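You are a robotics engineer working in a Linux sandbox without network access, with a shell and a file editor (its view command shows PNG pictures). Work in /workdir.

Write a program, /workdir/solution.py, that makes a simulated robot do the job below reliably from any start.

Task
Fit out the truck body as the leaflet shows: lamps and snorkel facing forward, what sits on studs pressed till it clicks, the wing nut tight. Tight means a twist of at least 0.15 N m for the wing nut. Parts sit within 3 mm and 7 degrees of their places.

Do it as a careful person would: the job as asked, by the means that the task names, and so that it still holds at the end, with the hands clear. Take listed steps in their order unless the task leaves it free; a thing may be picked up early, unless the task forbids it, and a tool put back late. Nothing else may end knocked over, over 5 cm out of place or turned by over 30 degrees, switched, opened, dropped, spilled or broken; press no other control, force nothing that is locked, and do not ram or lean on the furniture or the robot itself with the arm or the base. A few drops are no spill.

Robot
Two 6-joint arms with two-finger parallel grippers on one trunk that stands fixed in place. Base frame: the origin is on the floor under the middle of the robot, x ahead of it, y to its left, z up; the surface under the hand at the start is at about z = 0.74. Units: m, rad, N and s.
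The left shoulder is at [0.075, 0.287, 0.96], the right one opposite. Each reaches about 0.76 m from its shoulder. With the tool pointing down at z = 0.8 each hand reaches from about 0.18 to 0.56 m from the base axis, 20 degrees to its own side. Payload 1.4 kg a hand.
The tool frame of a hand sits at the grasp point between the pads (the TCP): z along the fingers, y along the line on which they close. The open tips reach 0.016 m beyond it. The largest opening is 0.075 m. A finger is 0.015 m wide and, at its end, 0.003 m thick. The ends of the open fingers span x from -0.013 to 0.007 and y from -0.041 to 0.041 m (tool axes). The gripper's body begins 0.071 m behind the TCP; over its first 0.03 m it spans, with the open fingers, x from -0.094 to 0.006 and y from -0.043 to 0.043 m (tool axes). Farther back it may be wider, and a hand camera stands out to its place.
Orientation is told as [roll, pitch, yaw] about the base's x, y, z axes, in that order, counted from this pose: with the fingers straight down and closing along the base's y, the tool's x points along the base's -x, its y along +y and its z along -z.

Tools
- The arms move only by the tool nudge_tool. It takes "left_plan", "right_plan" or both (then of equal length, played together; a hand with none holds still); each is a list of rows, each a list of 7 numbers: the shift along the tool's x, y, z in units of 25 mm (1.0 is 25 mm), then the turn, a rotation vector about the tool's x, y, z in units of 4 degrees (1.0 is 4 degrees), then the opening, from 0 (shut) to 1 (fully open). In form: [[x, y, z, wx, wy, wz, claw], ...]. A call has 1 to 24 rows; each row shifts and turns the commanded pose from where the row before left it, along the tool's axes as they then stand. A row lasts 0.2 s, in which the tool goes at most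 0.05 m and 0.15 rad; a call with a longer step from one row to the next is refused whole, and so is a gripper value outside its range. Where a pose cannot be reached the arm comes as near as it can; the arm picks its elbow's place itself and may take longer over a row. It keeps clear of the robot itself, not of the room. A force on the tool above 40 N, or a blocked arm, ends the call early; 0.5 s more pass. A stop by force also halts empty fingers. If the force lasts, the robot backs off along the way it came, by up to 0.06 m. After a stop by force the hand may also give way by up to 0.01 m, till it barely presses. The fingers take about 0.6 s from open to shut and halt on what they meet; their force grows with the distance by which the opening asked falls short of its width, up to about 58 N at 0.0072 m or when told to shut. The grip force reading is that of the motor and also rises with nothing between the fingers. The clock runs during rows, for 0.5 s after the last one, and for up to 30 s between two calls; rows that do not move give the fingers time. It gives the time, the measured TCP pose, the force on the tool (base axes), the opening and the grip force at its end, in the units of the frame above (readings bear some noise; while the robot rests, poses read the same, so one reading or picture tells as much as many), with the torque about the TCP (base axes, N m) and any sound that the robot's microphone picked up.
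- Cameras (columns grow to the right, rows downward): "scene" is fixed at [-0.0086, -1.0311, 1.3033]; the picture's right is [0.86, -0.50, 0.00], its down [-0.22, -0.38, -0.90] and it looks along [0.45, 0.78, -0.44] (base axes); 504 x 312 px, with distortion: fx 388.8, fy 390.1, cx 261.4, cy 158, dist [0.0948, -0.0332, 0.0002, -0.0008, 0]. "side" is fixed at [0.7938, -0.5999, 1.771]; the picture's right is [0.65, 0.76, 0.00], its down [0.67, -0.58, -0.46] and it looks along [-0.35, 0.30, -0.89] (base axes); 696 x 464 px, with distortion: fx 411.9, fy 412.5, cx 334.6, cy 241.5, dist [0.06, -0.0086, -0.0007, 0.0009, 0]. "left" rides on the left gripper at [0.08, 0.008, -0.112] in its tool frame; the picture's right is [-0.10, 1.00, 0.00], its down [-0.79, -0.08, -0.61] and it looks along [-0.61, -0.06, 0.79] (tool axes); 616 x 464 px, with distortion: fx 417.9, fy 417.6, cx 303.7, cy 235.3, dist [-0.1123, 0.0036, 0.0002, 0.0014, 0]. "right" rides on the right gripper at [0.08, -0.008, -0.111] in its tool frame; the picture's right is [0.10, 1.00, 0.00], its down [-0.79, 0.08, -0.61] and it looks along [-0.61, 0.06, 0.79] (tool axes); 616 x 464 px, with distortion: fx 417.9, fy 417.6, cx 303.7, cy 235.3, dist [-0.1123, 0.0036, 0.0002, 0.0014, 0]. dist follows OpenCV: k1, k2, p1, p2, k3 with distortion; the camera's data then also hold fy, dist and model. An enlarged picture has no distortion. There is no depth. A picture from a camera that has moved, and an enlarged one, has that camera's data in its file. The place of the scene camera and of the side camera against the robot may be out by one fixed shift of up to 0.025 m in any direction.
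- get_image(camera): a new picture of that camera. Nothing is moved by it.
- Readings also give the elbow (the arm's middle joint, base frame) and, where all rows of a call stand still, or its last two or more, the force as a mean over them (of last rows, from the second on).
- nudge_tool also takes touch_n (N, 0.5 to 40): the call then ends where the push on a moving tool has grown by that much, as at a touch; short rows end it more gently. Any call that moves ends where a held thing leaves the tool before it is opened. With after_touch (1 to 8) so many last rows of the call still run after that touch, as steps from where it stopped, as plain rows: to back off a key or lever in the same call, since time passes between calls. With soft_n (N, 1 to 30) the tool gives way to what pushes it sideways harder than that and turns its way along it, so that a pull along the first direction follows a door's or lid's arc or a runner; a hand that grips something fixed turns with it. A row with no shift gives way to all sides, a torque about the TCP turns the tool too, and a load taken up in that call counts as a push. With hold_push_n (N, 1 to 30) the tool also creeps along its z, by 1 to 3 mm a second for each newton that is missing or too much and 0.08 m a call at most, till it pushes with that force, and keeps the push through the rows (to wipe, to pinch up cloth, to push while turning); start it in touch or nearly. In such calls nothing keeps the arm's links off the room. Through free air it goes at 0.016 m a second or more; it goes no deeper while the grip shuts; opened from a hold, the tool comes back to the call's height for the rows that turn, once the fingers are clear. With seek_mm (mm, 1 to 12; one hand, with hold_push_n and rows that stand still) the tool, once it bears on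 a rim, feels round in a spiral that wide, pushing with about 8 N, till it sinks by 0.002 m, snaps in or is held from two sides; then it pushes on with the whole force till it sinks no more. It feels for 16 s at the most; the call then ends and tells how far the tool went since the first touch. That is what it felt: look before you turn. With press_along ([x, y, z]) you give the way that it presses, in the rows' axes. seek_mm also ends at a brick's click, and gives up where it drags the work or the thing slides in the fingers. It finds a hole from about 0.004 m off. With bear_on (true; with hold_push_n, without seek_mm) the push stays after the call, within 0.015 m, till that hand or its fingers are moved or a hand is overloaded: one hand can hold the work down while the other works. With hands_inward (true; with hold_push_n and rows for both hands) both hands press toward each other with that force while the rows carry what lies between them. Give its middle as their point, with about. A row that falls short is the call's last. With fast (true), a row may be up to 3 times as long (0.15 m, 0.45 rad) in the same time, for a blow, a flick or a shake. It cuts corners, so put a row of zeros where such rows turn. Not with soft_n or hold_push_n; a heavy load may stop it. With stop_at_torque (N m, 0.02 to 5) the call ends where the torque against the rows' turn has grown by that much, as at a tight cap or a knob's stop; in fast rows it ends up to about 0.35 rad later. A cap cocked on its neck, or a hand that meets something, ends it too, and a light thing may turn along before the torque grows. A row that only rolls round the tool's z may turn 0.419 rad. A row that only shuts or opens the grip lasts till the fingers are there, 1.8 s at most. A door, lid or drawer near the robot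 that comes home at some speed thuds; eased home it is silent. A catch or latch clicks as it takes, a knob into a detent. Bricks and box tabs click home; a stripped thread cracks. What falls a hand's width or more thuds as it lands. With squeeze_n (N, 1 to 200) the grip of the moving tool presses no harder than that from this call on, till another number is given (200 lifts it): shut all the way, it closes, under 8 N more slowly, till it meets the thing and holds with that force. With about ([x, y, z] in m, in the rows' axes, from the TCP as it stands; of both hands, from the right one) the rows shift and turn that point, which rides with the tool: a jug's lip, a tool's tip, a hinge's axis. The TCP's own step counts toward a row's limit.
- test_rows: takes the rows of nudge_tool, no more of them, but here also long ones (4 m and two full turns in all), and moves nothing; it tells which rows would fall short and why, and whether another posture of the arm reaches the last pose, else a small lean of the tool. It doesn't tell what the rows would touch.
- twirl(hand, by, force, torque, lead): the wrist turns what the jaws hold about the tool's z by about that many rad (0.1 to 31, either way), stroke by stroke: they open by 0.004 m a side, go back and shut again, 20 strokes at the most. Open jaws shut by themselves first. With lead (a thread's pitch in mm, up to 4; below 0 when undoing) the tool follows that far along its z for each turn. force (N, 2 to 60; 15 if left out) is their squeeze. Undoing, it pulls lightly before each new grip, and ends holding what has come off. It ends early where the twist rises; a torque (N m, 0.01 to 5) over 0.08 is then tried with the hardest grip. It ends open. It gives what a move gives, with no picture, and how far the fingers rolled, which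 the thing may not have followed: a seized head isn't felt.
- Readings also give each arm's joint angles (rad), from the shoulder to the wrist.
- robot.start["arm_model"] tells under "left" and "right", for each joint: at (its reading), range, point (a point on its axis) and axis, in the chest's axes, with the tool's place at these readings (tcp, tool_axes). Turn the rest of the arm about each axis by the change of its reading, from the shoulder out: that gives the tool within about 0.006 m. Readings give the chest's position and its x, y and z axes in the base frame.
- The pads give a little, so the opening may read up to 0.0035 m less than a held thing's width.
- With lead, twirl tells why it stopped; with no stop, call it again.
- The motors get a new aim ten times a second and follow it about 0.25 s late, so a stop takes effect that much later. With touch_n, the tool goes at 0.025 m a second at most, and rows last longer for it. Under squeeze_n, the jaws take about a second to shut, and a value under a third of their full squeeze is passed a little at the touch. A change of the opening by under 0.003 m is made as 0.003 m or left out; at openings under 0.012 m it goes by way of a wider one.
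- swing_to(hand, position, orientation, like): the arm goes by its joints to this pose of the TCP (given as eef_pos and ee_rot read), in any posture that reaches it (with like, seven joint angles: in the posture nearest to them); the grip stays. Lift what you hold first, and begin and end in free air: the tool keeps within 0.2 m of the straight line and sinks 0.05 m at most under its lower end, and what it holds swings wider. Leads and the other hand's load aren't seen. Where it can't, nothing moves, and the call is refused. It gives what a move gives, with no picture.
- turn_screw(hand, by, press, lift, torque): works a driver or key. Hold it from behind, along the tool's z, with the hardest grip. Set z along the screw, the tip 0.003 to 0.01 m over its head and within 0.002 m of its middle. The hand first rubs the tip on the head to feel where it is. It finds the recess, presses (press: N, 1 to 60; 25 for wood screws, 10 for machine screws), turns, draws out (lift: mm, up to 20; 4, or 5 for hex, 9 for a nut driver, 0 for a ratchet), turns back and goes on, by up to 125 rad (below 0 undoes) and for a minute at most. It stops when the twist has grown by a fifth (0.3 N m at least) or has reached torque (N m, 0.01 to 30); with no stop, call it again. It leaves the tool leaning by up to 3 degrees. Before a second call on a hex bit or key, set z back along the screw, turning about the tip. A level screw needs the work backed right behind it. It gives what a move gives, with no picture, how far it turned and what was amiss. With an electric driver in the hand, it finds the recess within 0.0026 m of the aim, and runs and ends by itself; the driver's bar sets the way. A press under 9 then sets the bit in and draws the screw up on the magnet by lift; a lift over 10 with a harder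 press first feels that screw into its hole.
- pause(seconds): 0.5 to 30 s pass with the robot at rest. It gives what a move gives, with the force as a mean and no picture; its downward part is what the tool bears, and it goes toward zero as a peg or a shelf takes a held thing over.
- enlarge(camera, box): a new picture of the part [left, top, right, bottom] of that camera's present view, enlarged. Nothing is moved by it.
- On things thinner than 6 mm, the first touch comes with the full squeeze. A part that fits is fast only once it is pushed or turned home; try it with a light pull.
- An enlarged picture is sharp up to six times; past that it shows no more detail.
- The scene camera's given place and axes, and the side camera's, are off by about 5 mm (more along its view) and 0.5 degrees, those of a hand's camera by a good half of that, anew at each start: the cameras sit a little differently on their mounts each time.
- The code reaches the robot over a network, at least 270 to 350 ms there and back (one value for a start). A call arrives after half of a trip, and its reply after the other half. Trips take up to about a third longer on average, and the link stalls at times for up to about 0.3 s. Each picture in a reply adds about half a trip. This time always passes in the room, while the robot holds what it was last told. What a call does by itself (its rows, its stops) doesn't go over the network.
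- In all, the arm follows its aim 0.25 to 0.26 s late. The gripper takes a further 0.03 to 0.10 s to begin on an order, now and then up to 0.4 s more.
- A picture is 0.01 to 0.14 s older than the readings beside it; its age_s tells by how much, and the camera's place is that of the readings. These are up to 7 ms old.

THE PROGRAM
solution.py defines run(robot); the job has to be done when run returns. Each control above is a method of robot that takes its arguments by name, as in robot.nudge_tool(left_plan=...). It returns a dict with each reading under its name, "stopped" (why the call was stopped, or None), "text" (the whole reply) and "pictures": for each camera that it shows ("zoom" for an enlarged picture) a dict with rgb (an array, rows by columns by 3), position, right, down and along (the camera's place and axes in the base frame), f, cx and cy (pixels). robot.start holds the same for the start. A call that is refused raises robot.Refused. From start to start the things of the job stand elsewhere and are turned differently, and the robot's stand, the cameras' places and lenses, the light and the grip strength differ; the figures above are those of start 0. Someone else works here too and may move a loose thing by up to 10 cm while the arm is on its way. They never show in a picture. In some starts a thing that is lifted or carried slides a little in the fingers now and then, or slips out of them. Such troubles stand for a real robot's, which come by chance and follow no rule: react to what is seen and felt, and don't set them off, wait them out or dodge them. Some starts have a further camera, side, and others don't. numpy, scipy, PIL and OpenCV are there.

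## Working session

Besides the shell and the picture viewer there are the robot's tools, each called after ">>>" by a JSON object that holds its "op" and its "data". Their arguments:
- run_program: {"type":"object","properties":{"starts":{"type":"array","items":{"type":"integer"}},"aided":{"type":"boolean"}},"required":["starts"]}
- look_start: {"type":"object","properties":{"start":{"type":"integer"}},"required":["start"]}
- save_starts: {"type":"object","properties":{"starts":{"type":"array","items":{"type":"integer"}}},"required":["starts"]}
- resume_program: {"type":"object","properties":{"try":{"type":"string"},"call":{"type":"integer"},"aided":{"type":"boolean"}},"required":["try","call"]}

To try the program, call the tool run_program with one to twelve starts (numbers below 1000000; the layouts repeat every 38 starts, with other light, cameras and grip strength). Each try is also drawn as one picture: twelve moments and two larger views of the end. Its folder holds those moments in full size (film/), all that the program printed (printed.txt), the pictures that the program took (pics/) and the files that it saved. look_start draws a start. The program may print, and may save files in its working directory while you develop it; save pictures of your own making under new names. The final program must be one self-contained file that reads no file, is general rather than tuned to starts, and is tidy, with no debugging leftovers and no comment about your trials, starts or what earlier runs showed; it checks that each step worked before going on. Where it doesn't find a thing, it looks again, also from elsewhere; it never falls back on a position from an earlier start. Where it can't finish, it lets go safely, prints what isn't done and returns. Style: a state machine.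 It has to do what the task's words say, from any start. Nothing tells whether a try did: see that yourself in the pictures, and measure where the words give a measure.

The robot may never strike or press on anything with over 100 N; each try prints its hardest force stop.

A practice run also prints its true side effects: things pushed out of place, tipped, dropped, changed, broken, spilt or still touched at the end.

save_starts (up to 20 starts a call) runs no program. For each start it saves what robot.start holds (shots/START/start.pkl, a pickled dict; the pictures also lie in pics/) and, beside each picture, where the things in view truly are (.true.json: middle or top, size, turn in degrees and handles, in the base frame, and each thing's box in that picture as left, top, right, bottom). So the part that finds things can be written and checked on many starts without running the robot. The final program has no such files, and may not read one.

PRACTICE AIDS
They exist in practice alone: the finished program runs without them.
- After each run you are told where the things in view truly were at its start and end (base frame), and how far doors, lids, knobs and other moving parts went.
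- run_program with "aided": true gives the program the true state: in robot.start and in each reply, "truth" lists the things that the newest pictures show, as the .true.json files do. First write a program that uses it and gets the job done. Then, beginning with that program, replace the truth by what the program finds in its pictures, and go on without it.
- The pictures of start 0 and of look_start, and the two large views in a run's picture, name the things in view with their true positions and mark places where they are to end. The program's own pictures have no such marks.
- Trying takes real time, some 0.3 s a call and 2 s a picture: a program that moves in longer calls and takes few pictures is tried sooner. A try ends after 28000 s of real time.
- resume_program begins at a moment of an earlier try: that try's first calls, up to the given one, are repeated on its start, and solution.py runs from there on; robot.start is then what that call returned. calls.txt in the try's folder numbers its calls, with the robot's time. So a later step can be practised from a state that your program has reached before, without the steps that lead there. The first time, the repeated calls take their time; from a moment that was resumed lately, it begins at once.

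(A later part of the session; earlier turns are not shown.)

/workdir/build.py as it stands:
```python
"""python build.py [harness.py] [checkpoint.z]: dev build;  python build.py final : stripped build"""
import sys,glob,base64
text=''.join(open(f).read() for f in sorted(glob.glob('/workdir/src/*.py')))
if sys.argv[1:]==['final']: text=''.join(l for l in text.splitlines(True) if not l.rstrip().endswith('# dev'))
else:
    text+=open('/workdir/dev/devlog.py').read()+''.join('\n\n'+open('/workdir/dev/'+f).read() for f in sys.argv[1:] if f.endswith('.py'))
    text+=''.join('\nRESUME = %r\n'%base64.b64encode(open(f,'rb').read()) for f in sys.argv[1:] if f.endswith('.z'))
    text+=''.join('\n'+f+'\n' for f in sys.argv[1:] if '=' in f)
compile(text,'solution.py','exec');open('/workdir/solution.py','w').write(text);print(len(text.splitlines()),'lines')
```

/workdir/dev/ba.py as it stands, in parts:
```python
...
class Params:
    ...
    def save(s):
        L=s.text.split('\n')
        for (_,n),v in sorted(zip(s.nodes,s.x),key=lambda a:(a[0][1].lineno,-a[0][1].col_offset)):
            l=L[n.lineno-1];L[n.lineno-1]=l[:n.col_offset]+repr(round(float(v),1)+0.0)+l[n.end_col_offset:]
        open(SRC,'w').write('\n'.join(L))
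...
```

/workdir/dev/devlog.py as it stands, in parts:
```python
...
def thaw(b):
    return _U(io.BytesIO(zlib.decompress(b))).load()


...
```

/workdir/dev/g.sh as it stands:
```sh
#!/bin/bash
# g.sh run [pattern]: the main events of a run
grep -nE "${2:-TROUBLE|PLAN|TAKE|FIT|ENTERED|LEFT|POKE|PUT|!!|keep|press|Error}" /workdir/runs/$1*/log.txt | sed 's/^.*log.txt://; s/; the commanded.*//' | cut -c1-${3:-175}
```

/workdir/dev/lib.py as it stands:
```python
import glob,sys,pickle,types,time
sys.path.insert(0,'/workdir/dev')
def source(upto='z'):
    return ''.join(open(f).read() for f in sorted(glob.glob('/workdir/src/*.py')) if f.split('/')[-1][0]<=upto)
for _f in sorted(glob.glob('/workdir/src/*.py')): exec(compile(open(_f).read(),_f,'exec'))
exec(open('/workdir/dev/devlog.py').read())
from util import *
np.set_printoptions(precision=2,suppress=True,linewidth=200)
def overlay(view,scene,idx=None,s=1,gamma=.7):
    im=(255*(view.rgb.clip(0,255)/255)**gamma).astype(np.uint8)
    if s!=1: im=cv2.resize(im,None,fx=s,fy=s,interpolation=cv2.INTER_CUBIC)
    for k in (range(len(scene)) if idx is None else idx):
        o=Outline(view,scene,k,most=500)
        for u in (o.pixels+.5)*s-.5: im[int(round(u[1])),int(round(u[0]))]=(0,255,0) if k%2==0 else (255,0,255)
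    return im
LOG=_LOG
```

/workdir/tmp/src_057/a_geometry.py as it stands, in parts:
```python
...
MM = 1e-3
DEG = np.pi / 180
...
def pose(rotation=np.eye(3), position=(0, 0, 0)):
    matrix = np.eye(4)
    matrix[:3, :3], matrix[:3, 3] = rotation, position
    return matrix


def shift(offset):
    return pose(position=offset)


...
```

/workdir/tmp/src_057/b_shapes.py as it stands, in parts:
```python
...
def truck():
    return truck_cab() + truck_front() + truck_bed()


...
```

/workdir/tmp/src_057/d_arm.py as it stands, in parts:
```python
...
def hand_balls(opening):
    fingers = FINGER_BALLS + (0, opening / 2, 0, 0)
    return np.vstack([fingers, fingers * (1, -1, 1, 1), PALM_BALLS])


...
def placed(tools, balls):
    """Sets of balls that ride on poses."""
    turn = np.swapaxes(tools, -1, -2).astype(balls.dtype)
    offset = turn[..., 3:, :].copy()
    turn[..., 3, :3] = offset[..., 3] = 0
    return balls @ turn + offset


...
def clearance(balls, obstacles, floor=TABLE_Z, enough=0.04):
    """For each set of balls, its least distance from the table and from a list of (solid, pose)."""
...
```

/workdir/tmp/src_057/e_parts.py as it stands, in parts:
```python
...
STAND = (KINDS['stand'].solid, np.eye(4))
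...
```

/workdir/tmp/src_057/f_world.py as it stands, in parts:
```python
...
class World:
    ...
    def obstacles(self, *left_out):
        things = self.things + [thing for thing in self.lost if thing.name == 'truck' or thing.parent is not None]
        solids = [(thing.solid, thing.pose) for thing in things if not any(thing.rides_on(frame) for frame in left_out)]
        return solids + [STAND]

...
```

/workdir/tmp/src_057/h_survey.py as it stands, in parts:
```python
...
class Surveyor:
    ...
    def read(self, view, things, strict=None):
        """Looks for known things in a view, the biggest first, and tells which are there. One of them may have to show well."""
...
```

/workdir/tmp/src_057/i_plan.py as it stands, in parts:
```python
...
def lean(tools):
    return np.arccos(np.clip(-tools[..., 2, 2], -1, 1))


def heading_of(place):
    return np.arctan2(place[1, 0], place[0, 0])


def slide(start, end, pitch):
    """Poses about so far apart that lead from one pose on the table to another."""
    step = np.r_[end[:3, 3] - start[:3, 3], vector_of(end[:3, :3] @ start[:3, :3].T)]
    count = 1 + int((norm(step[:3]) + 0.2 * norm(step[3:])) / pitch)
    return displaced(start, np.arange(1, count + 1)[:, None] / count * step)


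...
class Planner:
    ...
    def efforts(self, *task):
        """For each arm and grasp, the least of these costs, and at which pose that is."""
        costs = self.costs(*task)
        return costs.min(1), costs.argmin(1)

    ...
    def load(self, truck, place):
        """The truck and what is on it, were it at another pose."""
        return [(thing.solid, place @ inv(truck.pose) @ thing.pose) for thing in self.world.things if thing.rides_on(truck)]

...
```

```bash
cd /workdir && cat src/d_arm.py | sed -n 1,203p | grep -v '^$' | head -150; sed -n '/^class Arm/,/^class /p' src/f_world.py
```

```text
# ---------------------------------------------------------------- the arms (all functions take stacks of postures or poses)
HANDS = ('left', 'right')
SHOULDERS = {'left': np.array([0.06, 0.3, 0.96]), 'right': np.array([0.06, -0.3, 0.96])}
OFFSET, UPPER_ARM, FOREARM, BEND, WRIST = 0.02, 0.264, 0.25224, 0.2402, 0.074
TOOL = np.array([0.0442, 0, 0.166])
DOWN = np.diag([-1.0, 1, -1])
LOWEST = np.array([-1.9, -1.536, 0.5, -1.536, 0.035, -2.059])
HIGHEST = np.array([1.9, 2.059, 3.054, 1.536, 3.107, 2.059])
STIFFNESS = np.array([80.0, 80, 80, 10, 10, 10])
LONGEST_LEAD = 0.097  # an arm that trails its command by more counts as blocked
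OPEN = 0.075
def turns(axis, angles):
    matrices = np.zeros(np.shape(angles) + (3, 3))
    a, b = (axis + 1) % 3, (axis + 2) % 3
    matrices[..., axis, axis] = 1
    matrices[..., a, a] = matrices[..., b, b] = np.cos(angles)
    matrices[..., b, a], matrices[..., a, b] = np.sin(angles), -np.sin(angles)
    return matrices
def poses(rotations, positions):
    matrices = np.zeros(np.broadcast_shapes(np.shape(rotations)[:-2], np.shape(positions)[:-1]) + (4, 4))
    matrices[..., :3, :3], matrices[..., :3, 3], matrices[..., 3, 3] = rotations, positions, 1
    return matrices
def chain(hand, q):
    """A point on each joint's axis, the axes, and the tool's pose."""
    base = turns(2, q[..., 0])
    links = [base @ turns(1, angle) for angle in (q[..., 1], q[..., 1] + q[..., 2] - BEND, q[..., 1:4].sum(-1))]
    points = [SHOULDERS[hand] + OFFSET * base[..., 0]]
    for link, length in zip(links, (UPPER_ARM, FOREARM, WRIST)):
        points.append(points[-1] + length * link[..., 2])
    tool = links[2] @ turns(0, q[..., 4] - np.pi / 2) @ turns(2, q[..., 5])
    points = [points[0] - OFFSET * base[..., 0]] + points + points[-1:]
    axes = [base[..., 2], base[..., 1], base[..., 1], base[..., 1], links[2][..., 0], tool[..., 2]]
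    return np.stack(points, -2), np.stack(axes, -2), poses(tool, points[-1] + tool @ TOOL)
def forward(hand, q):
    return chain(hand, np.asarray(q, float))[2]
def jacobian(hand, q):
    """The tool's step in its own axes for a turn of each joint."""
    points, axes, tool = chain(hand, q)
    return np.hstack([np.cross(axes, tool[:3, 3] - points) @ tool[:3, :3], axes @ tool[:3, :3]]).T
def backward(hand, tool):
    """The posture for a tool pose, and how far its joints are from their limits (below 0: out of reach)."""
    wrist = tool[..., :3, 3] - tool[..., :3, :3] @ TOOL - SHOULDERS[hand]
    swivel = np.arctan2(wrist[..., 1], wrist[..., 0])
    local = turns(2, -swivel) @ tool[..., :3, :3]
    sway = np.arccos(local[..., 1, 2].clip(-1, 1))
    pitch = (np.arctan2(local[..., 0, 2], local[..., 2, 2]) + 1) % (2 * np.pi) - 1
    roll = np.arctan2(local[..., 1, 0], local[..., 1, 1])
    out = np.hypot(wrist[..., 0], wrist[..., 1]) - OFFSET - WRIST * np.sin(pitch)
    up = wrist[..., 2] - WRIST * np.cos(pitch)
    cosine = (out ** 2 + up ** 2 - UPPER_ARM ** 2 - FOREARM ** 2) / (2 * UPPER_ARM * FOREARM)
    elbow = np.arccos(cosine.clip(-1, 1))
    lean = np.arctan2(out, up) - np.arctan2(FOREARM * np.sin(elbow), UPPER_ARM + FOREARM * np.cos(elbow))
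    q = np.stack([swivel, lean, elbow + BEND, pitch - lean - elbow - BEND, sway, roll], -1)
    return q, slack(q)
def highest(q):
    """The joints' upper limits in a posture: the straighter the elbow is, the less far does the wrist bend."""
    return HIGHEST + np.minimum(1.16 + 0.37 * q[..., 2:3] - HIGHEST[3], 0) * np.eye(6)[3]
def slack(q):
    return np.minimum(q - LOWEST, highest(q) - q).min(-1)
def from_shoulders(points):
    return cdist(points[:, :2], [SHOULDERS[hand][:2] for hand in HANDS])
def read_pose(reply, hand):
    return pose(Rotation.from_euler('xyz', reply[hand + '_ee_rot']).as_matrix() @ DOWN, reply[hand + '_eef_pos'])
def read_posture(reply, hand):
    """The joints' coarse readings (the left arm counts three the other way round), refined by the pose that is read."""
    q = np.delete(reply[hand + '_joint angles'], 2)
    q = q if hand == 'right' else q * (-1, 1, 1, 1, -1, -1) + (0, 0, 0, 0, np.pi, 0)
    weights = np.repeat((7, 1), 3)
    slopes, miss = weights[:, None] * jacobian(hand, q), weights * step_of(inv(forward(hand, q)) @ read_pose(reply, hand))
    return q + np.linalg.solve(slopes.T @ slopes + np.eye(6), slopes.T @ miss)
# ---------------------------------------------------------------- keeping clear
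def finger_rib(z):
    """How far back the finger on the tool's +y side reaches at a height, and how thick it is in front and there (mm)."""
    return [np.interp(z, (-60, 16), ends) for ends in ((-94, -6.2), (26, 2.9), (18, 2.4))]
def finger_balls():
    """Points on its edges and its outer face."""
    points = []
    for z in (16, 12, 8, 3, -2, -8, -15, -23, -31, -40, -50, -60, -74):
        back, thick, thin = finger_rib(z)
        points += [(5.8, 0, z, 0), (back, 0, z, 0), *np.linspace((5.8, thick, z, 0), (back, thin, z, 0), 2 + int((5.8 - back) / 19))]
    return MM * np.array(points)
FINGER_BALLS = finger_balls()
FINGER_FACE = MM * np.float32([(x, 0, z, 0) for z in range(15, -61, -3) for x in np.arange(7, finger_rib(z)[0] - 3, -3)])
PALM_BALLS = MM * np.array([(x, y, -82, 13) for x in (-83, -64, -44, -24, -5) for y in (-36, -12, 12, 36)] +
                           [(-44, 0, z, 32) for z in (-110, -135, -165)] + [(-85, y, -108, 22) for y in (-14, 14)] +
                           [(87, 0, -121, 24), (58, 0, -131, 14), (34, 0, -128, 14), (10, 0, -120, 16)])
def hand_balls(opening):
    fingers = FINGER_BALLS + (0, opening / 2, 0, 0)
    return np.vstack([fingers, fingers * (1, -1, 1, 1), PALM_BALLS])
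def sweeps(tools, openings, sway=0.025):
    """Balls for the space that hands need to get to some poses, with their fingers open so wide and swaying about their tips."""
    balls = np.array([hand_balls(0), hand_balls(1)])
    tips, rim = balls[0, :, 2] > 0.01, (balls[0, :, 3] > 0.02) | (balls[0, :, 3] > 0) & (np.abs(balls[0, :, 1]) > 0.03)
    balls[..., 3] += sway * np.hypot(balls[..., 0], balls[..., 2] - 0.016)
    trail = [balls[:, which] - (0, 0, back * MM, 0) for which, backs in ((tips, (6, 12, 20, 30, 40)), (rim, (14, 28, 40))) for back in backs]
    shut, wide = np.float32(np.hstack([balls] + trail))
    return placed(tools, shut + np.float32(np.minimum(openings, OPEN))[:, None, None] * (wide - shut))
def link_balls(hand, q):
    """Balls along the arm from the middle of the upper arm to the wrist."""
    points, axes, _ = chain(hand, q)
    spots = [points[..., k, :] + share * (points[..., k + 1, :] - points[..., k, :])
             for k, shares in ((1, (0.6, 0.8, 1)), (2, (0.2, 0.4, 0.6, 0.8, 1)), (3, (0.5, 1))) for share in shares]
    spots = np.stack(spots + [points[..., 4, :] - 0.035 * axes[..., 4, :]], -2)
    return np.concatenate([spots, np.full(spots.shape[:-1] + (1,), 0.042)], -1)
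def placed(tools, balls):
    """Sets of balls that ride on poses."""
    turn = np.swapaxes(tools, -1, -2).astype(balls.dtype)
    offset = turn[..., 3:, :].copy()
    turn[..., 3, :3] = offset[..., 3] = 0
    return balls @ turn + offset
class Solid(Shape):
    """A shape with a table of distances from its surface, and with points that stand for that surface."""
    def __init__(self, pieces):
        super().__init__(pieces)
        self.step = step = float(np.clip(self.radius / 100, 0.7 * MM, 2 * MM if len(pieces) > 9 else 6 * MM))
        self.origin, self.half = self.corners.min(0) - 5 * step, self.corners.max(0) - self.middle
        size = np.ceil((self.corners.max(0) - self.origin) / step).astype(int) + 6
        near = np.full(size, np.inf, np.float32)
        for hull in self.hulls:
            low, high = (((end - self.origin) / step).astype(int) for end in (hull.corners.min(0), hull.corners.max(0)))
            cell = tuple(slice(a - 3, b + 5) for a, b in zip(low, high))
            x, y, z = (self.origin[k] + step * index.astype(np.float32) for k, index in enumerate(np.ogrid[cell]))
            near[cell] = np.minimum(near[cell], functools.reduce(np.maximum, (a * x + b * y + d + c * z for a, b, c, d in hull.planes)))
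        far = step * ndimage.distance_transform_edt(near > step / 2)
        self.field = np.where(far > 2 * step, far, np.minimum(near, far + step / 2)).astype(np.float32)
        cloud = np.vstack([self.corners, self.origin + step * np.argwhere(np.abs(near) < step / 2)[::7]])
        cloud = cloud[self.gaps(np.c_[cloud, np.zeros(len(cloud))].T, np.eye(4)) > -step]
        chosen, spread = [], norm(cloud - self.middle, axis=1)
        for _ in range(int(np.clip(self.radius / MM * 1.5, 50, 300))):
            chosen.append(cloud[spread.argmax()])
            spread = np.minimum(spread, norm(cloud - chosen[-1], axis=1))
        self.balls = np.c_[chosen, np.zeros(len(chosen))]
    def gaps(self, balls, place):
        """How far some balls, one in each column, are from the solid at a pose."""
        into = np.float32(place[:3, :3].T / self.step)
        index = into @ balls[:3] - np.float32(into @ place[:3, 3] + self.origin / self.step)[:, None]
        inside = np.minimum(np.maximum(index, 0), np.float32(self.field.shape)[:, None] - 1)
        beyond, value = self.step * np.sqrt(((index - inside) ** 2).sum(0)), self.field[tuple((inside + 0.5).astype(np.intp))]
        close = np.flatnonzero(np.abs(np.maximum(value, beyond) - balls[3]) < 3 * self.step)
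        value[close] = ndimage.map_coordinates(self.field, inside[:, close], order=1)
        return np.where(beyond > 0, np.hypot(value, beyond), value) - balls[3]
def clearance(balls, obstacles, floor=TABLE_Z, enough=0.04):
    """For each set of balls, its least distance from the table and from a list of (solid, pose)."""
    x, y, z, radii = flat = np.ascontiguousarray(balls.reshape(-1, 4).T, np.float32)
    bottoms, places = z - radii, np.array([place for _, place in obstacles]).reshape(-1, 4, 4)
    boxes = np.array([(solid.middle, solid.half) for solid, _ in obstacles]).reshape(-1, 2, 3)
    middles = (places[:, :3, :3] * boxes[:, :1]).sum(2) + places[:, :3, 3]
    halves = (np.abs(places[:, :3, :3]) * boxes[:, 1:]).sum(2) + enough
    low, high = flat.min(1, initial=9), flat.max(1, initial=-9)
    least = np.minimum(bottoms - floor, enough)
class Arm:
    """An arm's readings, and how its tool truly lies off them: by joint offsets, play, a tilt, a shift and a wandering rest."""
    DOUBTS = np.r_[0.012, 0.012, 0.02, 0.03, 0.03, 0.03, [0.0015] * 6, [0.004] * 3, [0.018] * 3, [0.0013] * 3, [0.004] * 3]

    def __init__(self, world, hand, reply):
        self.hand, self.errors, self.slots = hand, np.zeros(len(self.DOUBTS)), world.claim(self, np.diag(self.DOUBTS ** 2))
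        self.q, self.play = read_posture(reply, hand), np.zeros(6)
        self.aim, self.learnt, self.opening, self.adrift = self.q, np.zeros((2, 6)), OPEN, True
        self.held, self.hold = None, 0.0
        self.note(reply)

    def note(self, reply):
        """Takes in the readings and tells how far the joints went."""
        self.read, self.width = read_pose(reply, self.hand), reply[self.hand + '_width']
        self.force = np.array(reply.get(self.hand + '_mean force', reply[self.hand + '_ft_force']))
        self.moment = np.array(reply[self.hand + '_moment'])
        before, self.q = self.q, read_posture(reply, self.hand)
        self.play = (self.play + (self.q - before) / 0.002).clip(-1, 1)
        return norm(self.q - before)

    @property
    def emptied(self):
        return self.width < 0.3 * self.hold

    def leads(self, q, ways):
        """How far each joint's aim must lead to move it one way (1, -1) against its friction, or to leave it at ease (0)."""
        reach = UPPER_ARM * np.sin(q[1]) + FOREARM * np.sin(q[1] + q[2] - BEND)
        friction = np.array([0.006, max(0.074 * reach - 0.006, 0.006), 0.013, 0.017, 0.017, 0.012])
        return ways * friction + ((1 + ways) * self.learnt[0] + (1 - ways) * self.learnt[1]) / 2

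    def aims(self, postures):
        """Aims that lead the joints through closely spaced postures, and the ways in which they last move."""
        at, ways, aims = self.q, np.zeros(6), []
        for q in postures:
            at, ways = q, np.where(np.abs(q - at) > 1e-5, np.sign(q - at), ways)
            aims.append(q + self.leads(q, ways))
        return aims, ways

    def learn(self, wanted, ways):
        self.learnt += 0.35 * np.array([ways > 0, ways < 0]) * (wanted - self.q).clip(-0.015, 0.015)
        self.learnt = 0.97 * self.learnt.clip(-0.04, 0.04)

    def correct(self, step):
        self.errors = self.errors + step

    def effects(self, q):
        """The tool's pose as read, and the shift and turn (world axes) that each error gives it."""
        points, axes, tool = chain(self.hand, q)
        joints = np.concatenate([np.cross(axes, tool[..., None, :3, 3] - points), axes], -1)
        plain = np.broadcast_to(np.eye(6), joints.shape)
        return tool, np.concatenate([joints, joints * self.play[:, None], plain, plain], -2)

    def tool(self, q):
        tool, effects = self.effects(q)
        return displaced(tool, self.errors @ effects)

    def posture(self, tool):
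        """The readings at which the tool truly has this pose, and their distance from the joints' limits."""
        q, margin = backward(self.hand, tool)
        for _ in range(3):
            q, margin = backward(self.hand, displaced(tool, -self.errors @ self.effects(q)[1]))
        return q, margin

    @property
    def pose(self):
        return self.tool(self.q)

    def slopes(self, size):
        slopes = np.zeros((6, size))
        slopes[:, self.slots] = adjoint(pose(self.pose[:3, :3].T)) @ self.effects(self.q)[1].T
        return slopes

    def balls(self):
        return np.vstack([placed(self.pose, hand_balls(self.width)), link_balls(self.hand, self.q)])


def displaced(tools, steps):
    spins = Rotation.from_rotvec(steps[..., 3:].reshape(-1, 3)).as_matrix().reshape(steps.shape[:-1] + (3, 3))
    return poses(spins @ tools[..., :3, :3], tools[..., :3, 3] + steps[..., :3])


class World:
```

```bash
cd /workdir && sed -n 495,512p runs/057_start87/log.txt | cut -c1-230; echo; sed -n 898,920p runs/057_start62/log.txt | cut -c1-230; echo; sed -n 2965,2992p runs/057_start110/log.txt | cut -c1-230
```

```text
 591.5    grid right 0.90 1164.48 2.25
 591.5    see right truck wide 0.76 318.22 0.30 [-1.01 0.15 -0.17 -0.15 -0.01 0.37]
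 591.5    -> v104_591_right.jpg
 591.5   tow [-0.42 1.23 0 0 0 -0.37] [-5.00 -12.55 0 0 0 -6.40] [8.30 8.80 0.90] TRUE [-3.1, -2.7, 1.4] c [0.428, -0.235, 0.818] yaw -85.0 tilt 0 z [0.74, 0.896]
 594.3    grid right 0.90 1133.46 1.00
 594.3    see right truck wide 0.77 313.70 0.61 [-0.95 1.07 0.07 -0.09 -0.03 0.10]
 594.3    -> v105_594_right.jpg
 594.3   tow [-0.80 0.34 0 0 0 -0.06] [-5.40 -12.38 0 0 0 -6.43] [7.10 7.30 -0.40] TRUE [-2.5, -2.7, 1.4] c [0.419, -0.243, 0.818] yaw -86.0 tilt 0 z [0.74, 0.896]
 597.2    grid right 0.91 1135.75 0.31
 597.2    see right truck wide 0.78 304.49 0.27 [0.33 0.08 0.27 -0.02 -0.17 0.00]
 597.2    -> v106_597_right.jpg
 597.2   tow [-0.06 1.21 0 0 0 -0.03] [-5.43 -11.78 0 0 0 -6.44] [7.30 8.70 -0.30] TRUE [-2.7, -3.0, 1.2] c [0.418, -0.244, 0.818] yaw -86.0 tilt 0 z [0.74, 0.896]
 600.6   !! nudge_tool stopped in row 5 (right hand): the arm was blocked; the commanded pose is now the measured one ['stopped in row 5 (right hand): the arm was blocked; the commanded pose is now the measured one']
 600.6 TROUBLE tow the right arm was stopped
 605.4 == keep 261 0  wall 588 cpu 113 span [-0.20 -0.90 0.32 0.38]
 605.4 BERTH [0.42 -0.24] [0.42 -0.24] []
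 605.4 PLAN rack direct 3.04 best 2.99 further 2.16 take 0.25 final 0.05 194
 605.4 TAKE rack right (0, -76.8, 29.3) [0 1 0] lean 37.66 q [-0.74 1.09 1.08 0.41 1.35 -0.37]

1007.8    grid right 0.55 495.73 6.71
1007.8    see right truck wide 0.81 300.69 1.52 [-0.43 0.62 -0.68 0.15 0.21 0.00]
1007.8    -> v179_1007_right.jpg
1007.8   tow [-3.25 -1.77 0 0 0 -0.61] [-1.10 -7.31 0 0 0 -3.42] [9.90 1.30 -0.50] TRUE [5.4, 2.1, 0.6] c [0.435, -0.231, 0.818] yaw -90.0 tilt 0 z [0.74, 0.896]
1010.8    grid right 0.51 373.81 1.70
1010.8    see right truck wide 0.83 285.97 0.72 [0.24 -0.36 -0.28 0.13 0.02 -0.18]
1010.8    -> v180_1010_right.jpg
1010.8   tow [-0.94 -0.72 0 0 0 0.08] [-1.57 -7.67 0 0 0 -3.38] [10.40 4.50 -2.80] TRUE [5.1, 1.8, 0.6] c [0.419, -0.235, 0.818] yaw -91.0 tilt 0 z [0.74, 0.896]
1013.5    grid right 0.53 304.54 1.29
1013.5    see right truck wide 0.82 289.90 0.19 [0.16 0.67 -0.12 -0.01 -0.01 -0.06]
1013.5    -> v181_1013_right.jpg
1013.5   tow [-1.77 0.16 0 0 0 0.22] [-2.46 -7.59 0 0 0 -3.27] [9.70 3.50 0] TRUE [5.5, 1.3, 0.7] c [0.407, -0.239, 0.818] yaw -91.0 tilt 0 z [0.74, 0.896]
1016.5    grid right 0.42 227.39 5.45
1016.5    see right truck wide 0.82 289.18 0.07 [-0.66 0.30 0.01 0.00 -0.04 0.20]
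1016.5    -> v182_1016_right.jpg
1016.5   tow [-0.11 1.18 0 0 0 0.20] [-2.51 -7.00 0 0 0 -3.17] [9.60 5.40 0.40] TRUE [5.1, 2.3, 0.7] c [0.405, -0.239, 0.818] yaw -91.0 tilt 0 z [0.74, 0.896]
1019.9   !! nudge_tool stopped in row 5 (right hand): the arm was blocked; the commanded pose is now the measured one ['stopped in row 5 (right hand): the arm was blocked; the commanded pose is now the measured one']
1019.9 TROUBLE tow the right arm was stopped
1025.0 == keep 462 0  wall 864 cpu 171 span [-0.15 -0.76 0.47 0.50]
1025.0 BERTH [0.40 -0.24] [0.40 -0.24] []
1025.0 PLAN rack direct 1.03 best 1.03 further 0.00 take 0.24 final 0.04 1
1025.0 TAKE rack right (0, -76.8, 29.3) [0 1 0] lean 22.33 q [-0.38 1.07 1.02 0.74 1.38 -0.55]
1038.7    grid right 0.84 1130.51 3.67

3575.0    see right truck wide 0.77 376.63 0.62 [-0.08 1.23 -0.76 -0.06 0.07 0.35]
3575.0    -> v508_3575_right.jpg
3575.0   tow [66.13 -0.28 0 0 0 -16.95] [25 -25 0 0 0 -6.88] [-16.30 1.40 -0.10] TRUE [0.7, 3.5, -0.6] c [0.513, 0.064, 0.818] yaw 105.0 tilt 0 z [0.74, 0.896]
3577.8    grid right 0.85 905.14 51.29
3577.8    see right truck wide 0.76 346.36 0.52 [1.09 3.71 -0.01 -0.00 -0.06 1.01]
3577.8    -> v509_3577_right.jpg
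3577.8   tow [67.91 0.29 0 0 0 -18.11] [25 -24.85 0 0 0 -6.88] [-17.70 1.10 0.40] TRUE [0.8, 3.0, -0.7] c [0.525, 0.059, 0.818] yaw 106.0 tilt 0 z [0.74, 0.896]
3580.6    grid right 0.84 905.83 58.07
3580.6    see right truck wide 0.76 336.43 0.67 [0.40 2.14 -0.68 -0.05 0.04 0.48]
3580.6    -> v510_3580_right.jpg
3580.6   tow [72.99 -0.11 0 0 0 -18.70] [25 -24.91 0 0 0 -6.88] [-17.80 2.60 -0.30] TRUE [0.3, 3.5, -0.5] c [0.533, 0.056, 0.818] yaw 107.0 tilt 0 z [0.74, 0.896]
3583.3    grid right 0.86 926.56 56.17
3583.3    see right truck wide 0.76 323.02 0.43 [0.46 1.73 -0.38 -0.06 -0.01 0.49]
3583.3    -> v511_3583_right.jpg
3583.3   tow [76.74 -0.23 0 0 0 -19.45] [25 -25 0 0 0 -6.88] [-17.90 1.50 -0.10] TRUE [0.4, 3.3, -0.4] c [0.543, 0.052, 0.818] yaw 107.0 tilt 0 z [0.74, 0.896]
3586.2    grid right 0.87 931.42 55.40
3586.2    see right truck wide 0.76 315.31 0.58 [0.97 2.81 -0.40 -0.02 -0.03 0.75]
3586.2    -> v512_3586_right.jpg
3586.2   tow [79.16 0.26 0 0 0 -20.17] [25 -24.87 0 0 0 -6.88] [-19.70 2 -1] TRUE [1.1, 2.8, -0.4] c [0.555, 0.047, 0.818] yaw 108.0 tilt 0 z [0.74, 0.896]
3589.1    grid right 0.88 1342.69 49.14
3589.1    see right truck wide 0.75 305.16 0.28 [0.31 2.54 -0.02 -0.05 -0.04 0.63]
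3589.1    -> v513_3589_right.jpg
3589.1   tow [79.72 0.46 0 0 0 -20.96] [25 -24.64 0 0 0 -6.88] [-19.80 1 0.30] TRUE [1.1, 2.9, -0.4] c [0.568, 0.043, 0.818] yaw 109.0 tilt 0 z [0.74, 0.896]
3592.6   !! nudge_tool stopped in row 5 (right hand): the arm was blocked; the commanded pose is now the measured one ['stopped in row 5 (right hand): the arm was blocked; the commanded pose is now the measured one']
3592.6 TROUBLE tow the right arm was stopped
3597.5 == keep 1711 17  wall 2335 cpu 294 span [-0.10 -0.63 0.52 0.65]
3597.5 PLAN tow [8.81 8.71 8.61 8.51 8.41 5.41]
3597.5 TAKE truck right (-228.9, 60, 80) [1 0 0] lean 23.10 q [0.19 0.91 1.11 0.67 1.52 -0.11]
```

```bash
cd /workdir && sed -n 1700,1812p runs/057_start88/log.txt | grep -v trim | cut -c1-190
```

```text
2014.0   hover 0.68 [0.18 -0.18 17.10 -1.03 -0.15 -0.52] [0.53 0.22 0.57 0.35 0.37 0.42]
2017.2   landed [-0.80 -0.54 13.16 -1.35 0.31 -0.47] F [-1.40 1.30 4.10]
2018.8    feel 2.75 -1.36 drag 1.05 urge 14.00 sunk 5.37
2018.8   sink 7.79
2023.2   sink 6.67
2027.2   sink 6.32
2031.4   sink 6.40
2038.8    see left truck wide 0.75 1021.65 0.58 [0.28 -0.33 -0.70 0.04 0.02 -0.03]
2038.8    see left fuel can wide 0.73 176.52 0.66 [-0.47 0.35 0.45 0.13 -0.08 -0.03]
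2038.8    -> v310_2038_left.jpg
2038.8   hover 2.50 [-1.85 -0.45 20.49 -1.63 0.21 -0.34] [0.59 0.27 0.64 0.48 0.52 0.59]
2043.2   settled 2 0.63
2043.2    see left truck  0.76 1025.11 0.77 [0.54 0.07 0.42 0.04 -0.07 -0.00]
2043.2    see left fuel can  0.73 176.91 1.56 [-0.36 -0.15 0.43 0.17 -0.03 -0.08]
2043.2    -> v311_2043_left.jpg
2043.2   hover 0.61 [-0.28 -0.40 18.69 -0.95 0.40 0.21] [0.55 0.24 0.59 0.40 0.43 0.49]
2046.3   landed [-0.76 -1.52 15.40 -1.38 0.67 0.15] F [-2.20 2.50 6.40]
2048.1    feel 3.23 -0.90 drag 1.05 urge 14.00 sunk 2.02
2049.8    feel -0.33 -1.14 drag 1.19 urge 14.09 sunk 6.60
2049.8   sink 8.80
2054.2   sink 8.13
2058.5   sink 8.20
2062.9   sink 8.12
2070.7    see left truck wide 0.75 986.01 0.83 [0.67 -0.69 -0.07 0.01 0.01 -0.05]
2070.7    see left fuel can wide 0.72 173.45 0.38 [-0.37 -0.08 0.54 0.10 -0.11 0.20]
2070.7    see left water can  0.84 28.74 0.35 [-0.29 -0.28 0.43 -0.45 0.00 0.39]
2070.7    -> v312_2070_left.jpg
2070.7   hover 4.76 [-2.52 -1.00 19.54 -1.09 1.33 0.18] [0.60 0.28 0.65 0.49 0.53 0.60]
2075.4   settled 2 0.46
2075.4    see left truck wide 0.76 1027.94 0.75 [0.18 0.32 -0.39 0.05 0.02 -0.03]
2075.4    see left fuel can  0.71 176.99 2.01 [-0.49 0.22 0.26 -0.14 0.05 -0.04]
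2075.4    see left water can  0.84 27.54 0.41 [0.08 -0.17 0.18 -0.30 -0.07 0.27]
2075.4    -> v313_2075_left.jpg
2075.4   hover 0.41 [0.80 0.79 17.10 -0.63 0.42 0.21] [0.55 0.24 0.59 0.41 0.44 0.50]
2079.0   landed [0.53 0.47 15.97 -0.80 0.48 0.20] F [-0.90 -0.10 6.30]
2080.7    feel 2.32 1.03 drag 1.05 urge 14.00 sunk 0.04
2082.4    feel -3.72 2.19 drag 1.31 urge 15.35 sunk 0.08
2084.1    feel -0.14 2.98 drag 1.43 urge 14.40 sunk 0.30
2085.7    feel -3.72 3.07 drag 1.93 urge 14.62 sunk 0.06
2087.4    feel -0.17 4.02 drag 2.05 urge 16.65 sunk 0.36
2090.6    see left truck wide 0.74 1093.20 1.66 [-0.46 1.17 -0.11 0.06 -0.05 0.09]
2090.6    see left fuel can wide 0.74 177.00 0.18 [-0.22 0.13 0.19 0.08 -0.17 -0.20]
2090.6    -> v314_2090_left.jpg
2090.6   hover 4.81 [3.91 1.51 20.51 -1.35 -1.79 0.60] [0.59 0.28 0.64 0.49 0.53 0.60]
2093.8    see left truck wide 0.78 990.83 1.35 [0.93 -0.63 0.13 0.00 -0.03 -0.09]
2093.8    see left fuel can  0.70 175.21 3.81 [-0.57 0.46 0.43 0.10 0.22 -0.18]
2093.8    see left water can  0.87 37.94 4.66 [0.02 0.92 0.35 0.37 -0.17 -0.86]
2093.8    -> v315_2093_left.jpg
2093.8   hover 2.06 [-2.25 -0.08 15.49 0.09 -0.02 0.16] [0.55 0.24 0.57 0.41 0.44 0.49]
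2101.4   settled 4 0.66
2101.4    see left truck  0.77 1000.20 0.88 [-0.24 0.45 0.08 0.07 -0.08 0.10]
2101.4    see left fuel can  0.70 175.54 1.57 [-0.20 -0.14 0.15 0.17 -0.07 -0.12]
2101.4    see left water can  0.85 29.09 1.54 [-0.44 0.49 0.35 0.14 0.18 -0.95]
2101.4    -> v316_2101_left.jpg
2101.4   hover 0.67 [-0.55 -1.04 17.14 0.07 -0.29 0.26] [0.52 0.22 0.56 0.36 0.38 0.43]
2104.6   landed [-1.29 -0.73 11.23 -0.17 0.25 0.14] F [-0.50 0.40 1.80]
2106.3    feel 2.98 -1.25 drag 1.05 urge 14.00 sunk 3.47
2106.3   sink 7.75
2110.6   sink 7.11
2114.9   sink 6.86
2119.1   sink 6.76
2126.6    see left truck wide 0.76 1023.90 0.81 [0.84 -0.64 -0.08 0.04 -0.04 -0.09]
2126.6    see left fuel can wide 0.72 172.79 0.39 [-0.44 0.01 0.14 0.06 0.05 0.19]
2126.6    see left water can  0.81 26.92 1.48 [-2.14 0.49 1.75 0.06 0.26 -0.74]
2126.6    -> v317_2126_left.jpg
2126.6   hover 5.79 [-2.59 -0.85 19.97 -0.87 0.13 0.65] [0.58 0.27 0.64 0.48 0.52 0.59]
2130.8   settled 2 0.33
2130.8    see left truck  0.76 1037.77 0.96 [0.64 -0.37 0.16 0.06 -0.03 -0.09]
2130.8    see left fuel can  0.70 177.22 2.81 [-0.11 -0.04 0.67 -0.09 -0.14 -0.26]
2130.8    -> v318_2130_left.jpg
2130.8   hover 0.35 [1.30 2.03 17.81 -0.43 -0.49 -0.11] [0.53 0.24 0.58 0.40 0.43 0.49]
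2133.9   landed [0.66 1.59 15.58 -0.70 -0.27 -0.10] F [-3.70 2.90 6.30]
2135.5    feel 2.66 2.23 drag 1.05 urge 14.00 sunk 0.13
2137.2    feel -4.56 3.18 drag 1.33 urge 14.70 sunk -0.14
2138.8    feel -0.73 3.55 drag 1.43 urge 14.35 sunk -0.04
2140.5    feel -4.31 4.18 drag 2.05 urge 15.92 sunk -0.00
2143.7    see left truck wide 0.74 1083.49 0.77 [0.55 -0.14 0.42 0.15 -0.02 -0.04]
2143.7    see left fuel can wide 0.73 174.60 0.66 [-0.03 -0.08 0.47 0.09 -0.24 0.07]
2143.7    -> v319_2143_left.jpg
2143.7   hover 3.18 [3.87 -0.01 19.01 -0.66 -0.35 -0.54] [0.58 0.28 0.64 0.49 0.53 0.60]
2151.5   settled 4 0.54
2151.5    see left truck  0.77 1019.91 1.39 [0.08 0.60 -0.24 0.02 -0.07 0.05]
2151.5    see left fuel can  0.71 176.30 0.09 [-0.02 0.00 0.05 -0.07 0.09 -0.01]
2151.5    see left water can  0.79 24.94 0.87 [-1.71 0.43 1.39 0.18 0.41 -0.50]
2151.5    -> v320_2151_left.jpg
2151.5   hover 0.68 [1.11 0.58 17.19 -0.68 0.46 0.24] [0.54 0.24 0.59 0.41 0.44 0.50]
2154.8   landed [0.88 0.15 16.06 -0.82 0.57 0.23] F [-1.70 0.70 6]
2156.5    feel 1.47 1.21 drag 1.05 urge 14.00 sunk -0.09
2158.2    feel -5.15 2.18 drag 1.48 urge 14.71 sunk -0.07
2159.9    feel -1.14 2.78 drag 1.55 urge 14.26 sunk 0.16
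2161.7    feel -4.72 3.37 drag 2.24 urge 15.16 sunk 0.03
2163.4    feel 0.13 4.03 drag 2.35 urge 15.68 sunk 0.26
2165.1    feel -4.07 3.87 drag 2.40 urge 16.27 sunk 0.03
2168.3    see left truck wide 0.75 1090.16 0.74 [0.71 -0.59 -0.05 0.02 0.03 -0.07]
2168.3    see left fuel can wide 0.74 176.55 0.12 [-0.18 -0.07 0.29 0.02 -0.13 0.04]
2168.3    -> v321_2168_left.jpg
2168.3 TROUBLE fit the fuel can did not go into its place
2172.9 PUT fuel can [0.31 0.35 0.74] lean 14.62
2180.1    grid left 0.84 1252.64 3.79
```

```bash
cd /workdir && dev/g.sh 057_start88 'TAKE (fuel|water)|FIT (fuel|water)|LEFT (fuel|water)|ENTERED (fuel|water)|in hand|keep' 200 | awk -F' ' '{ if ($1+0>1800 && $1+0<2800) print }' | head -40; ls runs/057_start88 | grep -E 'v31[0-3]|v30[89]'; grep -E "sink" runs/05[4-7]*/log.txt | awk '{print $1,$3}' | sed 's/runs.//; s/.log.txt//' | tr '\n' ' ' | cut -c1-100 >/dev/null; grep -c "sink" runs/05[5-7]*/log.txt
```

```text
1826:2192.7 == keep 1050 12  wall 1549 cpu 214 span [-0.20 -0.79 0.39 0.47]
1829:2192.7 TAKE fuel can left (0, 0, 31) [0 1 0] lean 7.67 q [0.47 0.31 2.42 0.43 1.72 -1.55]
1848:2223.6   in hand [0.89 -0.19 -0.01 0.34 -0.65 0.20] [0.50 0.34 0.83 0.64 0.64 0.70]
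1849:2223.6 FIT fuel can left lean 8.25 q [-0.74 0.69 1.48 1.07 1.49 0.75]
2093:2574.2 == keep 1252 12  wall 1830 cpu 230 span [-0.20 -0.79 0.39 0.48]
2137:2632.0 == keep 1279 12  wall 1877 cpu 237 span [-0.20 -0.79 0.39 0.48]
2140:2632.0 TAKE fuel can left (0, 0, 31) [0 1 0] lean 0.07 q [0.57 0.35 2.31 0.49 1.58 -1.53]
2165:2666.9   in hand [0.23 0.02 -1.58 0.29 -1.43 0.06] [0.58 0.33 0.80 0.64 0.65 0.71]
2166:2666.9 FIT fuel can left lean 1.46 q [-0.68 0.40 1.92 0.83 1.58 0.82]
2204:2730.9 ENTERED fuel can 0
2208:2736.4 LEFT fuel can True False [-1.90 0.43 3.61 -0.27 -0.10 -0.04] TRUE [-1.2, 1.6, -1.9] c [0.322, 0.129, 0.827] yaw 91.0 tilt 0 z [0.804, 0.85]
2209:2736.4 == keep 1330 13  wall 1938 cpu 242 span [-0.20 -0.79 0.39 0.49]
2234:2766.1   in hand [-0.63 0.82 0.18 0.45 0.76 0.30] [0.76 0.28 0.34 0.51 0.56 0.59]
2275:2805.8 == keep 1365 14  wall 1986 cpu 248 span [-0.20 -0.79 0.39 0.49]
2303:2848.2   in hand [0.52 -0.54 -1.79 0.24 -0.29 0.34] [0.48 0.38 1.01 0.74 0.76 2.31]
2359:2898.0 == keep 1410 15  wall 2030 cpu 254 span [-0.20 -0.79 0.39 0.49]
2391:2934.8   in hand [-1.81 0.13 -1.83 1.32 1.19 1.36] [0.50 0.23 0.38 0.37 0.37 0.47]
2432:2967.3 == keep 1448 16  wall 2062 cpu 257 span [-0.20 -0.79 0.42 0.49]
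2454:2998.3   in hand [0.01 0.77 -2.80 0.23 0.31 0.77] [1.03 0.28 0.32 1.17 1.27 1.69]
2507:3047.2 == keep 1486 16 nut wall 2111 cpu 266 span [-0.20 -0.79 0.42 0.49]
2768:3649.1 == keep 1735 16  wall 2443 cpu 287 span [-0.20 -0.79 0.42 0.49]
2771:3649.1 == keep 1735 16 nut wall 2443 cpu 287 span [-0.20 -0.79 0.42 0.49]
v308_2006_left.jpg
v308_2006_left.pk
v309_2014_left.jpg
v309_2014_left.pk
v310_2038_left.jpg
v310_2038_left.pk
v311_2043_left.jpg
v311_2043_left.pk
v312_2070_left.jpg
v312_2070_left.pk
v313_2075_left.jpg
v313_2075_left.pk
runs/055_start42/log.txt:8
runs/055_start44/log.txt:0
runs/055_start48/log.txt:8
runs/055_start53/log.txt:12
runs/055_start55/log.txt:8
runs/055_start56/log.txt:8
runs/055_start58/log.txt:8
runs/055_start60/log.txt:32
runs/056_start40/log.txt:8
runs/056_start47/log.txt:8
runs/056_start49/log.txt:0
runs/056_start50/log.txt:0
runs/056_start51/log.txt:8
runs/056_start54/log.txt:10
runs/056_start57/log.txt:8
runs/056_start63/log.txt:8
runs/056_start64/log.txt:0
runs/056_start65/log.txt:0
runs/056_start72/log.txt:0
runs/056_start74/log.txt:0
runs/057_start102/log.txt:8
runs/057_start110/log.txt:8
runs/057_start112/log.txt:8
runs/057_start61/log.txt:8
runs/057_start62/log.txt:8
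runs/057_start66/log.txt:8
runs/057_start87/log.txt:0
runs/057_start88/log.txt:53
```

```bash
cd /workdir && grep -nE "TAKE (fuel|water)|FIT (fuel|water)|LEFT (fuel|water)|ENTERED (fuel|water)" runs/057_start88/log.txt | cut -c1-200; sed -n 2185,2208p runs/057_start88/log.txt | grep -E "sink|landed|feel"; python - <<'E'
from PIL import Image
a=[Image.open(f'runs/057_start88/{n}.jpg').convert('RGB') for n in ('v309_2014_left','v312_2070_left')]
print([i.size for i in a])
w=Image.new('RGB',(sum(i.width for i in a),max(i.height for i in a)))
x=0
for i in a: w.paste(i,(x,0)); x+=i.width
w.save('tmp/a.png')
E
```

```text
1566:1855.8 TAKE water can left (0, 0, 31) [0 1 0] lean 0.07 q [-0.21 0.47 2.12 0.56 1.59 -1.65]
1589:1881.5 FIT water can left lean 1.09 q [-0.74 0.66 1.51 0.99 1.58 0.75]
1609:1913.2 ENTERED water can 0
1613:1918.4 LEFT water can True False [-0.48 -0.62 1.75 -0.43 0.12 -0.21] TRUE [-1.0, 2.1, -1.6] c [0.364, 0.064, 0.827] yaw -88.0 tilt 0 z [0.804, 0.85]
1616:1918.4 TAKE fuel can left (0, 0, 31) [0 1 0] lean 15.12 q [-0.02 1.19 0.76 0.94 1.63 0.11]
1640:1950.1 FIT fuel can left lean 15.02 q [-0.61 0.43 1.83 0.71 1.80 0.87]
1829:2192.7 TAKE fuel can left (0, 0, 31) [0 1 0] lean 7.67 q [0.47 0.31 2.42 0.43 1.72 -1.55]
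1849:2223.6 FIT fuel can left lean 8.25 q [-0.74 0.69 1.48 1.07 1.49 0.75]
2140:2632.0 TAKE fuel can left (0, 0, 31) [0 1 0] lean 0.07 q [0.57 0.35 2.31 0.49 1.58 -1.53]
2166:2666.9 FIT fuel can left lean 1.46 q [-0.68 0.40 1.92 0.83 1.58 0.82]
2204:2730.9 ENTERED fuel can 0
2208:2736.4 LEFT fuel can True False [-1.90 0.43 3.61 -0.27 -0.10 -0.04] TRUE [-1.2, 1.6, -1.9] c [0.322, 0.129, 0.827] yaw 91.0 tilt 0 z [0.804, 0.85]
2710.6   landed [1.87 1.02 16.04 0.48 0.08 -0.40] F [-1.40 1.50 8.60]
2712.3    feel 0.49 -1.34 drag 1.05 urge 14.00 sunk 0.15
2714.1    feel -4.85 -1.98 drag 1.40 urge 14.36 sunk -0.10
2715.8    feel -1.84 -1.44 drag 1.32 urge 18.34 sunk 0.11
2717.5    feel -6.03 -1.70 drag 1.90 urge 18.80 sunk 0.02
2719.2    feel -2.62 -0.98 drag 1.70 urge 21.80 sunk 0.21
2720.9    feel -5.34 -1.15 drag 2.36 urge 21.76 sunk 0.21
2722.6    feel 0.00 0.14 drag 2.23 urge 24.60 sunk 0.27
2724.3    feel -1.91 1.33 drag 2.40 urge 23.06 sunk 3.99
2724.3   sink 12.05
2728.7   sink 3.45
2730.9   sink 3.31
[(616, 462), (616, 462)]
```

View /workdir/tmp/a.png

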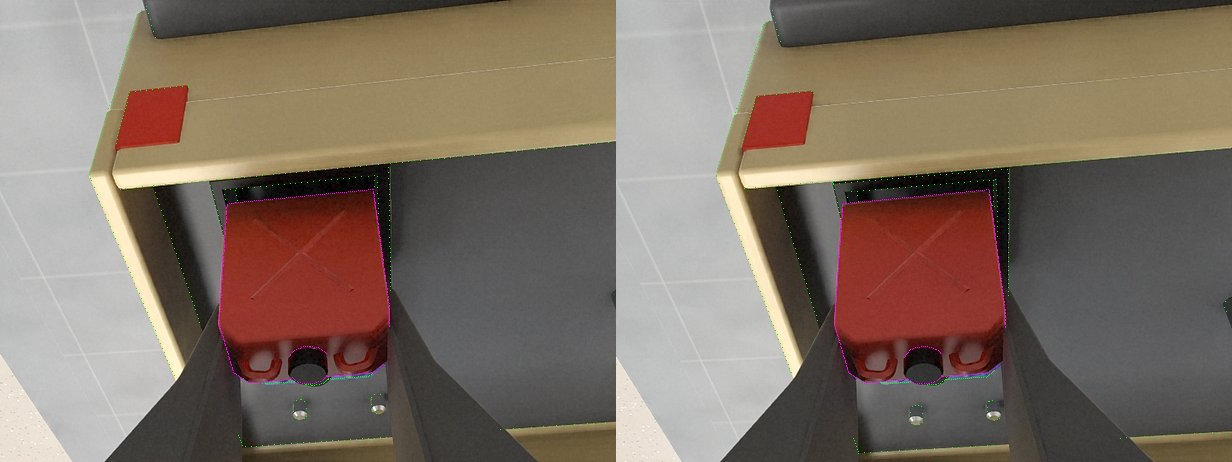

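```bash
cd /workdir && export OMP_NUM_THREADS=1 && python build.py >/dev/null && cat > tmp/t23.py <<'E'
import sys
exec(open('/workdir/dev/lib.py').read())
job,n=thaw(open(sys.argv[1],'rb').read())
p=job.planner; truck=job.truck
np.set_printoptions(precision=2,suppress=True,linewidth=200)
print('truck',truck.pose[:3,3],heading_of(truck.pose)/DEG,'home',truck.home[:3,3],heading_of(truck.home)/DEG)
berth=shift(-0.015*X)@truck.home
grasps, places = truck.kind.grasps, np.array(slide(truck.pose, berth, 0.03))
costs = [p.efforts(grasps, place[None], p.load(truck, place) + [STAND])[0] for place in places]
costs = np.maximum.accumulate(np.maximum(costs, p.efforts(grasps, truck.pose[None], p.world.obstacles())[0]))
hand = hand_balls(0.02)
room = clearance(placed(truck.pose @ grasps.tools, hand[hand[:, 2] < -0.012]), p.load(truck, truck.pose), 0, 0.012)
extra= grasps.costs + (lean(grasps.tools) / (30 * DEG)) ** 4 + (0.012 - room) / 0.004
tot=costs+extra
for pinch in truck.kind.pinches:
    m=np.array([g.pinch is pinch for g in grasps])
    if not m.any(): print(pinch.point,'none'); continue
    for a in (0,1):
        t=tot[:,a][:,m]
        k=t[-1].argmin()
        print(pinch.point,a,t.min(1), 'lean',lean(grasps.tools[m][k])/DEG,'room',room[m][k]/MM)
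E
python tmp/t23.py runs/057_start110/j1660_17.z; grep -n "PLAN tow\|TAKE truck" runs/057_start110/log.txt | head
```

```text
truck [0.39 0.11 0.74] 85.4258667526519 home [0.66 0.04 0.74] 87.19567064392281
(-105, 92.4, 80) 0 [inf inf inf inf inf inf inf inf inf inf] lean 45.0000000000573 room -1.2616942403838038
(-105, 92.4, 80) 1 [6.99 7.   7.   7.01 7.01 7.02 7.04 7.06 7.1  7.21] lean 37.50000000007468 room -0.0313134805765003
(-105, -92.4, 80) 0 [inf inf inf inf inf inf inf inf inf inf] lean 45.0000000000573 room -2.7533825486898422
(-105, -92.4, 80) 1 [inf inf inf inf inf inf inf inf inf inf] lean 45.0000000000573 room -2.7533825486898422
(-125, 92.4, 80) 0 [inf inf inf inf inf inf inf inf inf inf] lean 75.00000000001536 room -4.253102000802755
(-125, 92.4, 80) 1 [inf inf inf inf inf inf inf inf inf inf] lean 75.00000000001536 room -4.253102000802755
(-125, -92.4, 80) 0 [inf inf inf inf inf inf inf inf inf inf] lean 75.00000000001536 room -12.50000111758709
(-125, -92.4, 80) 1 [ 4.24  4.32  5.17  8.4  20.77   inf   inf   inf   inf   inf] lean 75.00000000001536 room -12.50000111758709
(-145, 92.4, 80) 0 [inf inf inf inf inf inf inf inf inf inf] lean 75.00000000001536 room -6.63750758394599
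(-145, 92.4, 80) 1 [inf inf inf inf inf inf inf inf inf inf] lean 75.00000000001536 room -6.63750758394599
(-145, -92.4, 80) 0 [inf inf inf inf inf inf inf inf inf inf] lean 75.00000000001536 room -6.22444786131382
(-145, -92.4, 80) 1 [2.78 2.9  3.64 6.62  inf  inf  inf  inf  inf  inf] lean 75.00000000001536 room -6.22444786131382
(-228.9, -60, 80) 0 [inf inf inf inf inf inf inf inf inf inf] lean 7.50000000043526 room -3.8504169788211584
(-228.9, -60, 80) 1 [inf inf inf inf inf inf inf inf inf inf] lean 7.50000000043526 room -3.8504169788211584
(-228.9, 0, 80) 0 [ 6.62  7.47  9.2  13.21   inf   inf   inf   inf   inf   inf] lean 75.00000000001536 room -3.4792982041835785
(-228.9, 0, 80) 1 [5.99 5.99 6.   6.01 6.02 6.04 6.08 6.16 7.08 7.3 ] lean 30.00000000009925 room 5.7135955430567265
(-228.9, 60, 80) 0 [5.35 5.44 6.6   inf  inf  inf  inf  inf  inf  inf] lean 60.00000000003308 room 4.455474205315113
(-228.9, 60, 80) 1 [5.22 5.22 5.23 5.24 5.24 5.25 5.26 5.28 5.31 5.37] lean 22.500000000138336 room 9.526125155389309
597: 715.2 PLAN tow [6.56 6.46 6.36 6.63 6.53 6.43 6.33 6.23 6.13 3.13]
598: 723.6 TAKE truck right (-145, 92.4, 80) [0 1 0] lean 29.98 q [0.30 1.10 0.76 1.04 1.07 -1.17]
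2895:3516.3 PLAN tow [6.58 6.60 7.24 8.74 8.64 8.55 8.46 8.38 8.31 5.37]
2896:3516.3 TAKE truck right (-228.9, 60, 80) [1 0 0] lean 22.40 q [0.70 0.20 2.25 0.36 1.84 0.75]
2991:3597.5 PLAN tow [8.81 8.71 8.61 8.51 8.41 5.41]
2992:3597.5 TAKE truck right (-228.9, 60, 80) [1 0 0] lean 23.10 q [0.19 0.91 1.11 0.67 1.52 -0.11]
3011:3622.2 PLAN tow [10.31 10.21 10.11 10.01 9.91 6.91]
3012:3622.2 TAKE truck right (-228.9, 60, 80) [1 0 0] lean 22.97 q [0.19 0.91 1.11 0.67 1.52 -0.11]
3028:3641.7 PLAN tow [11.00 10.90 10.80 10.70 10.60 7.60]
3029:3641.7 TAKE truck right (-105, 92.4, 80) [0 1 0] lean 36.82 q [0.30 1.05 0.87 1.19 0.92 -1.60]
```

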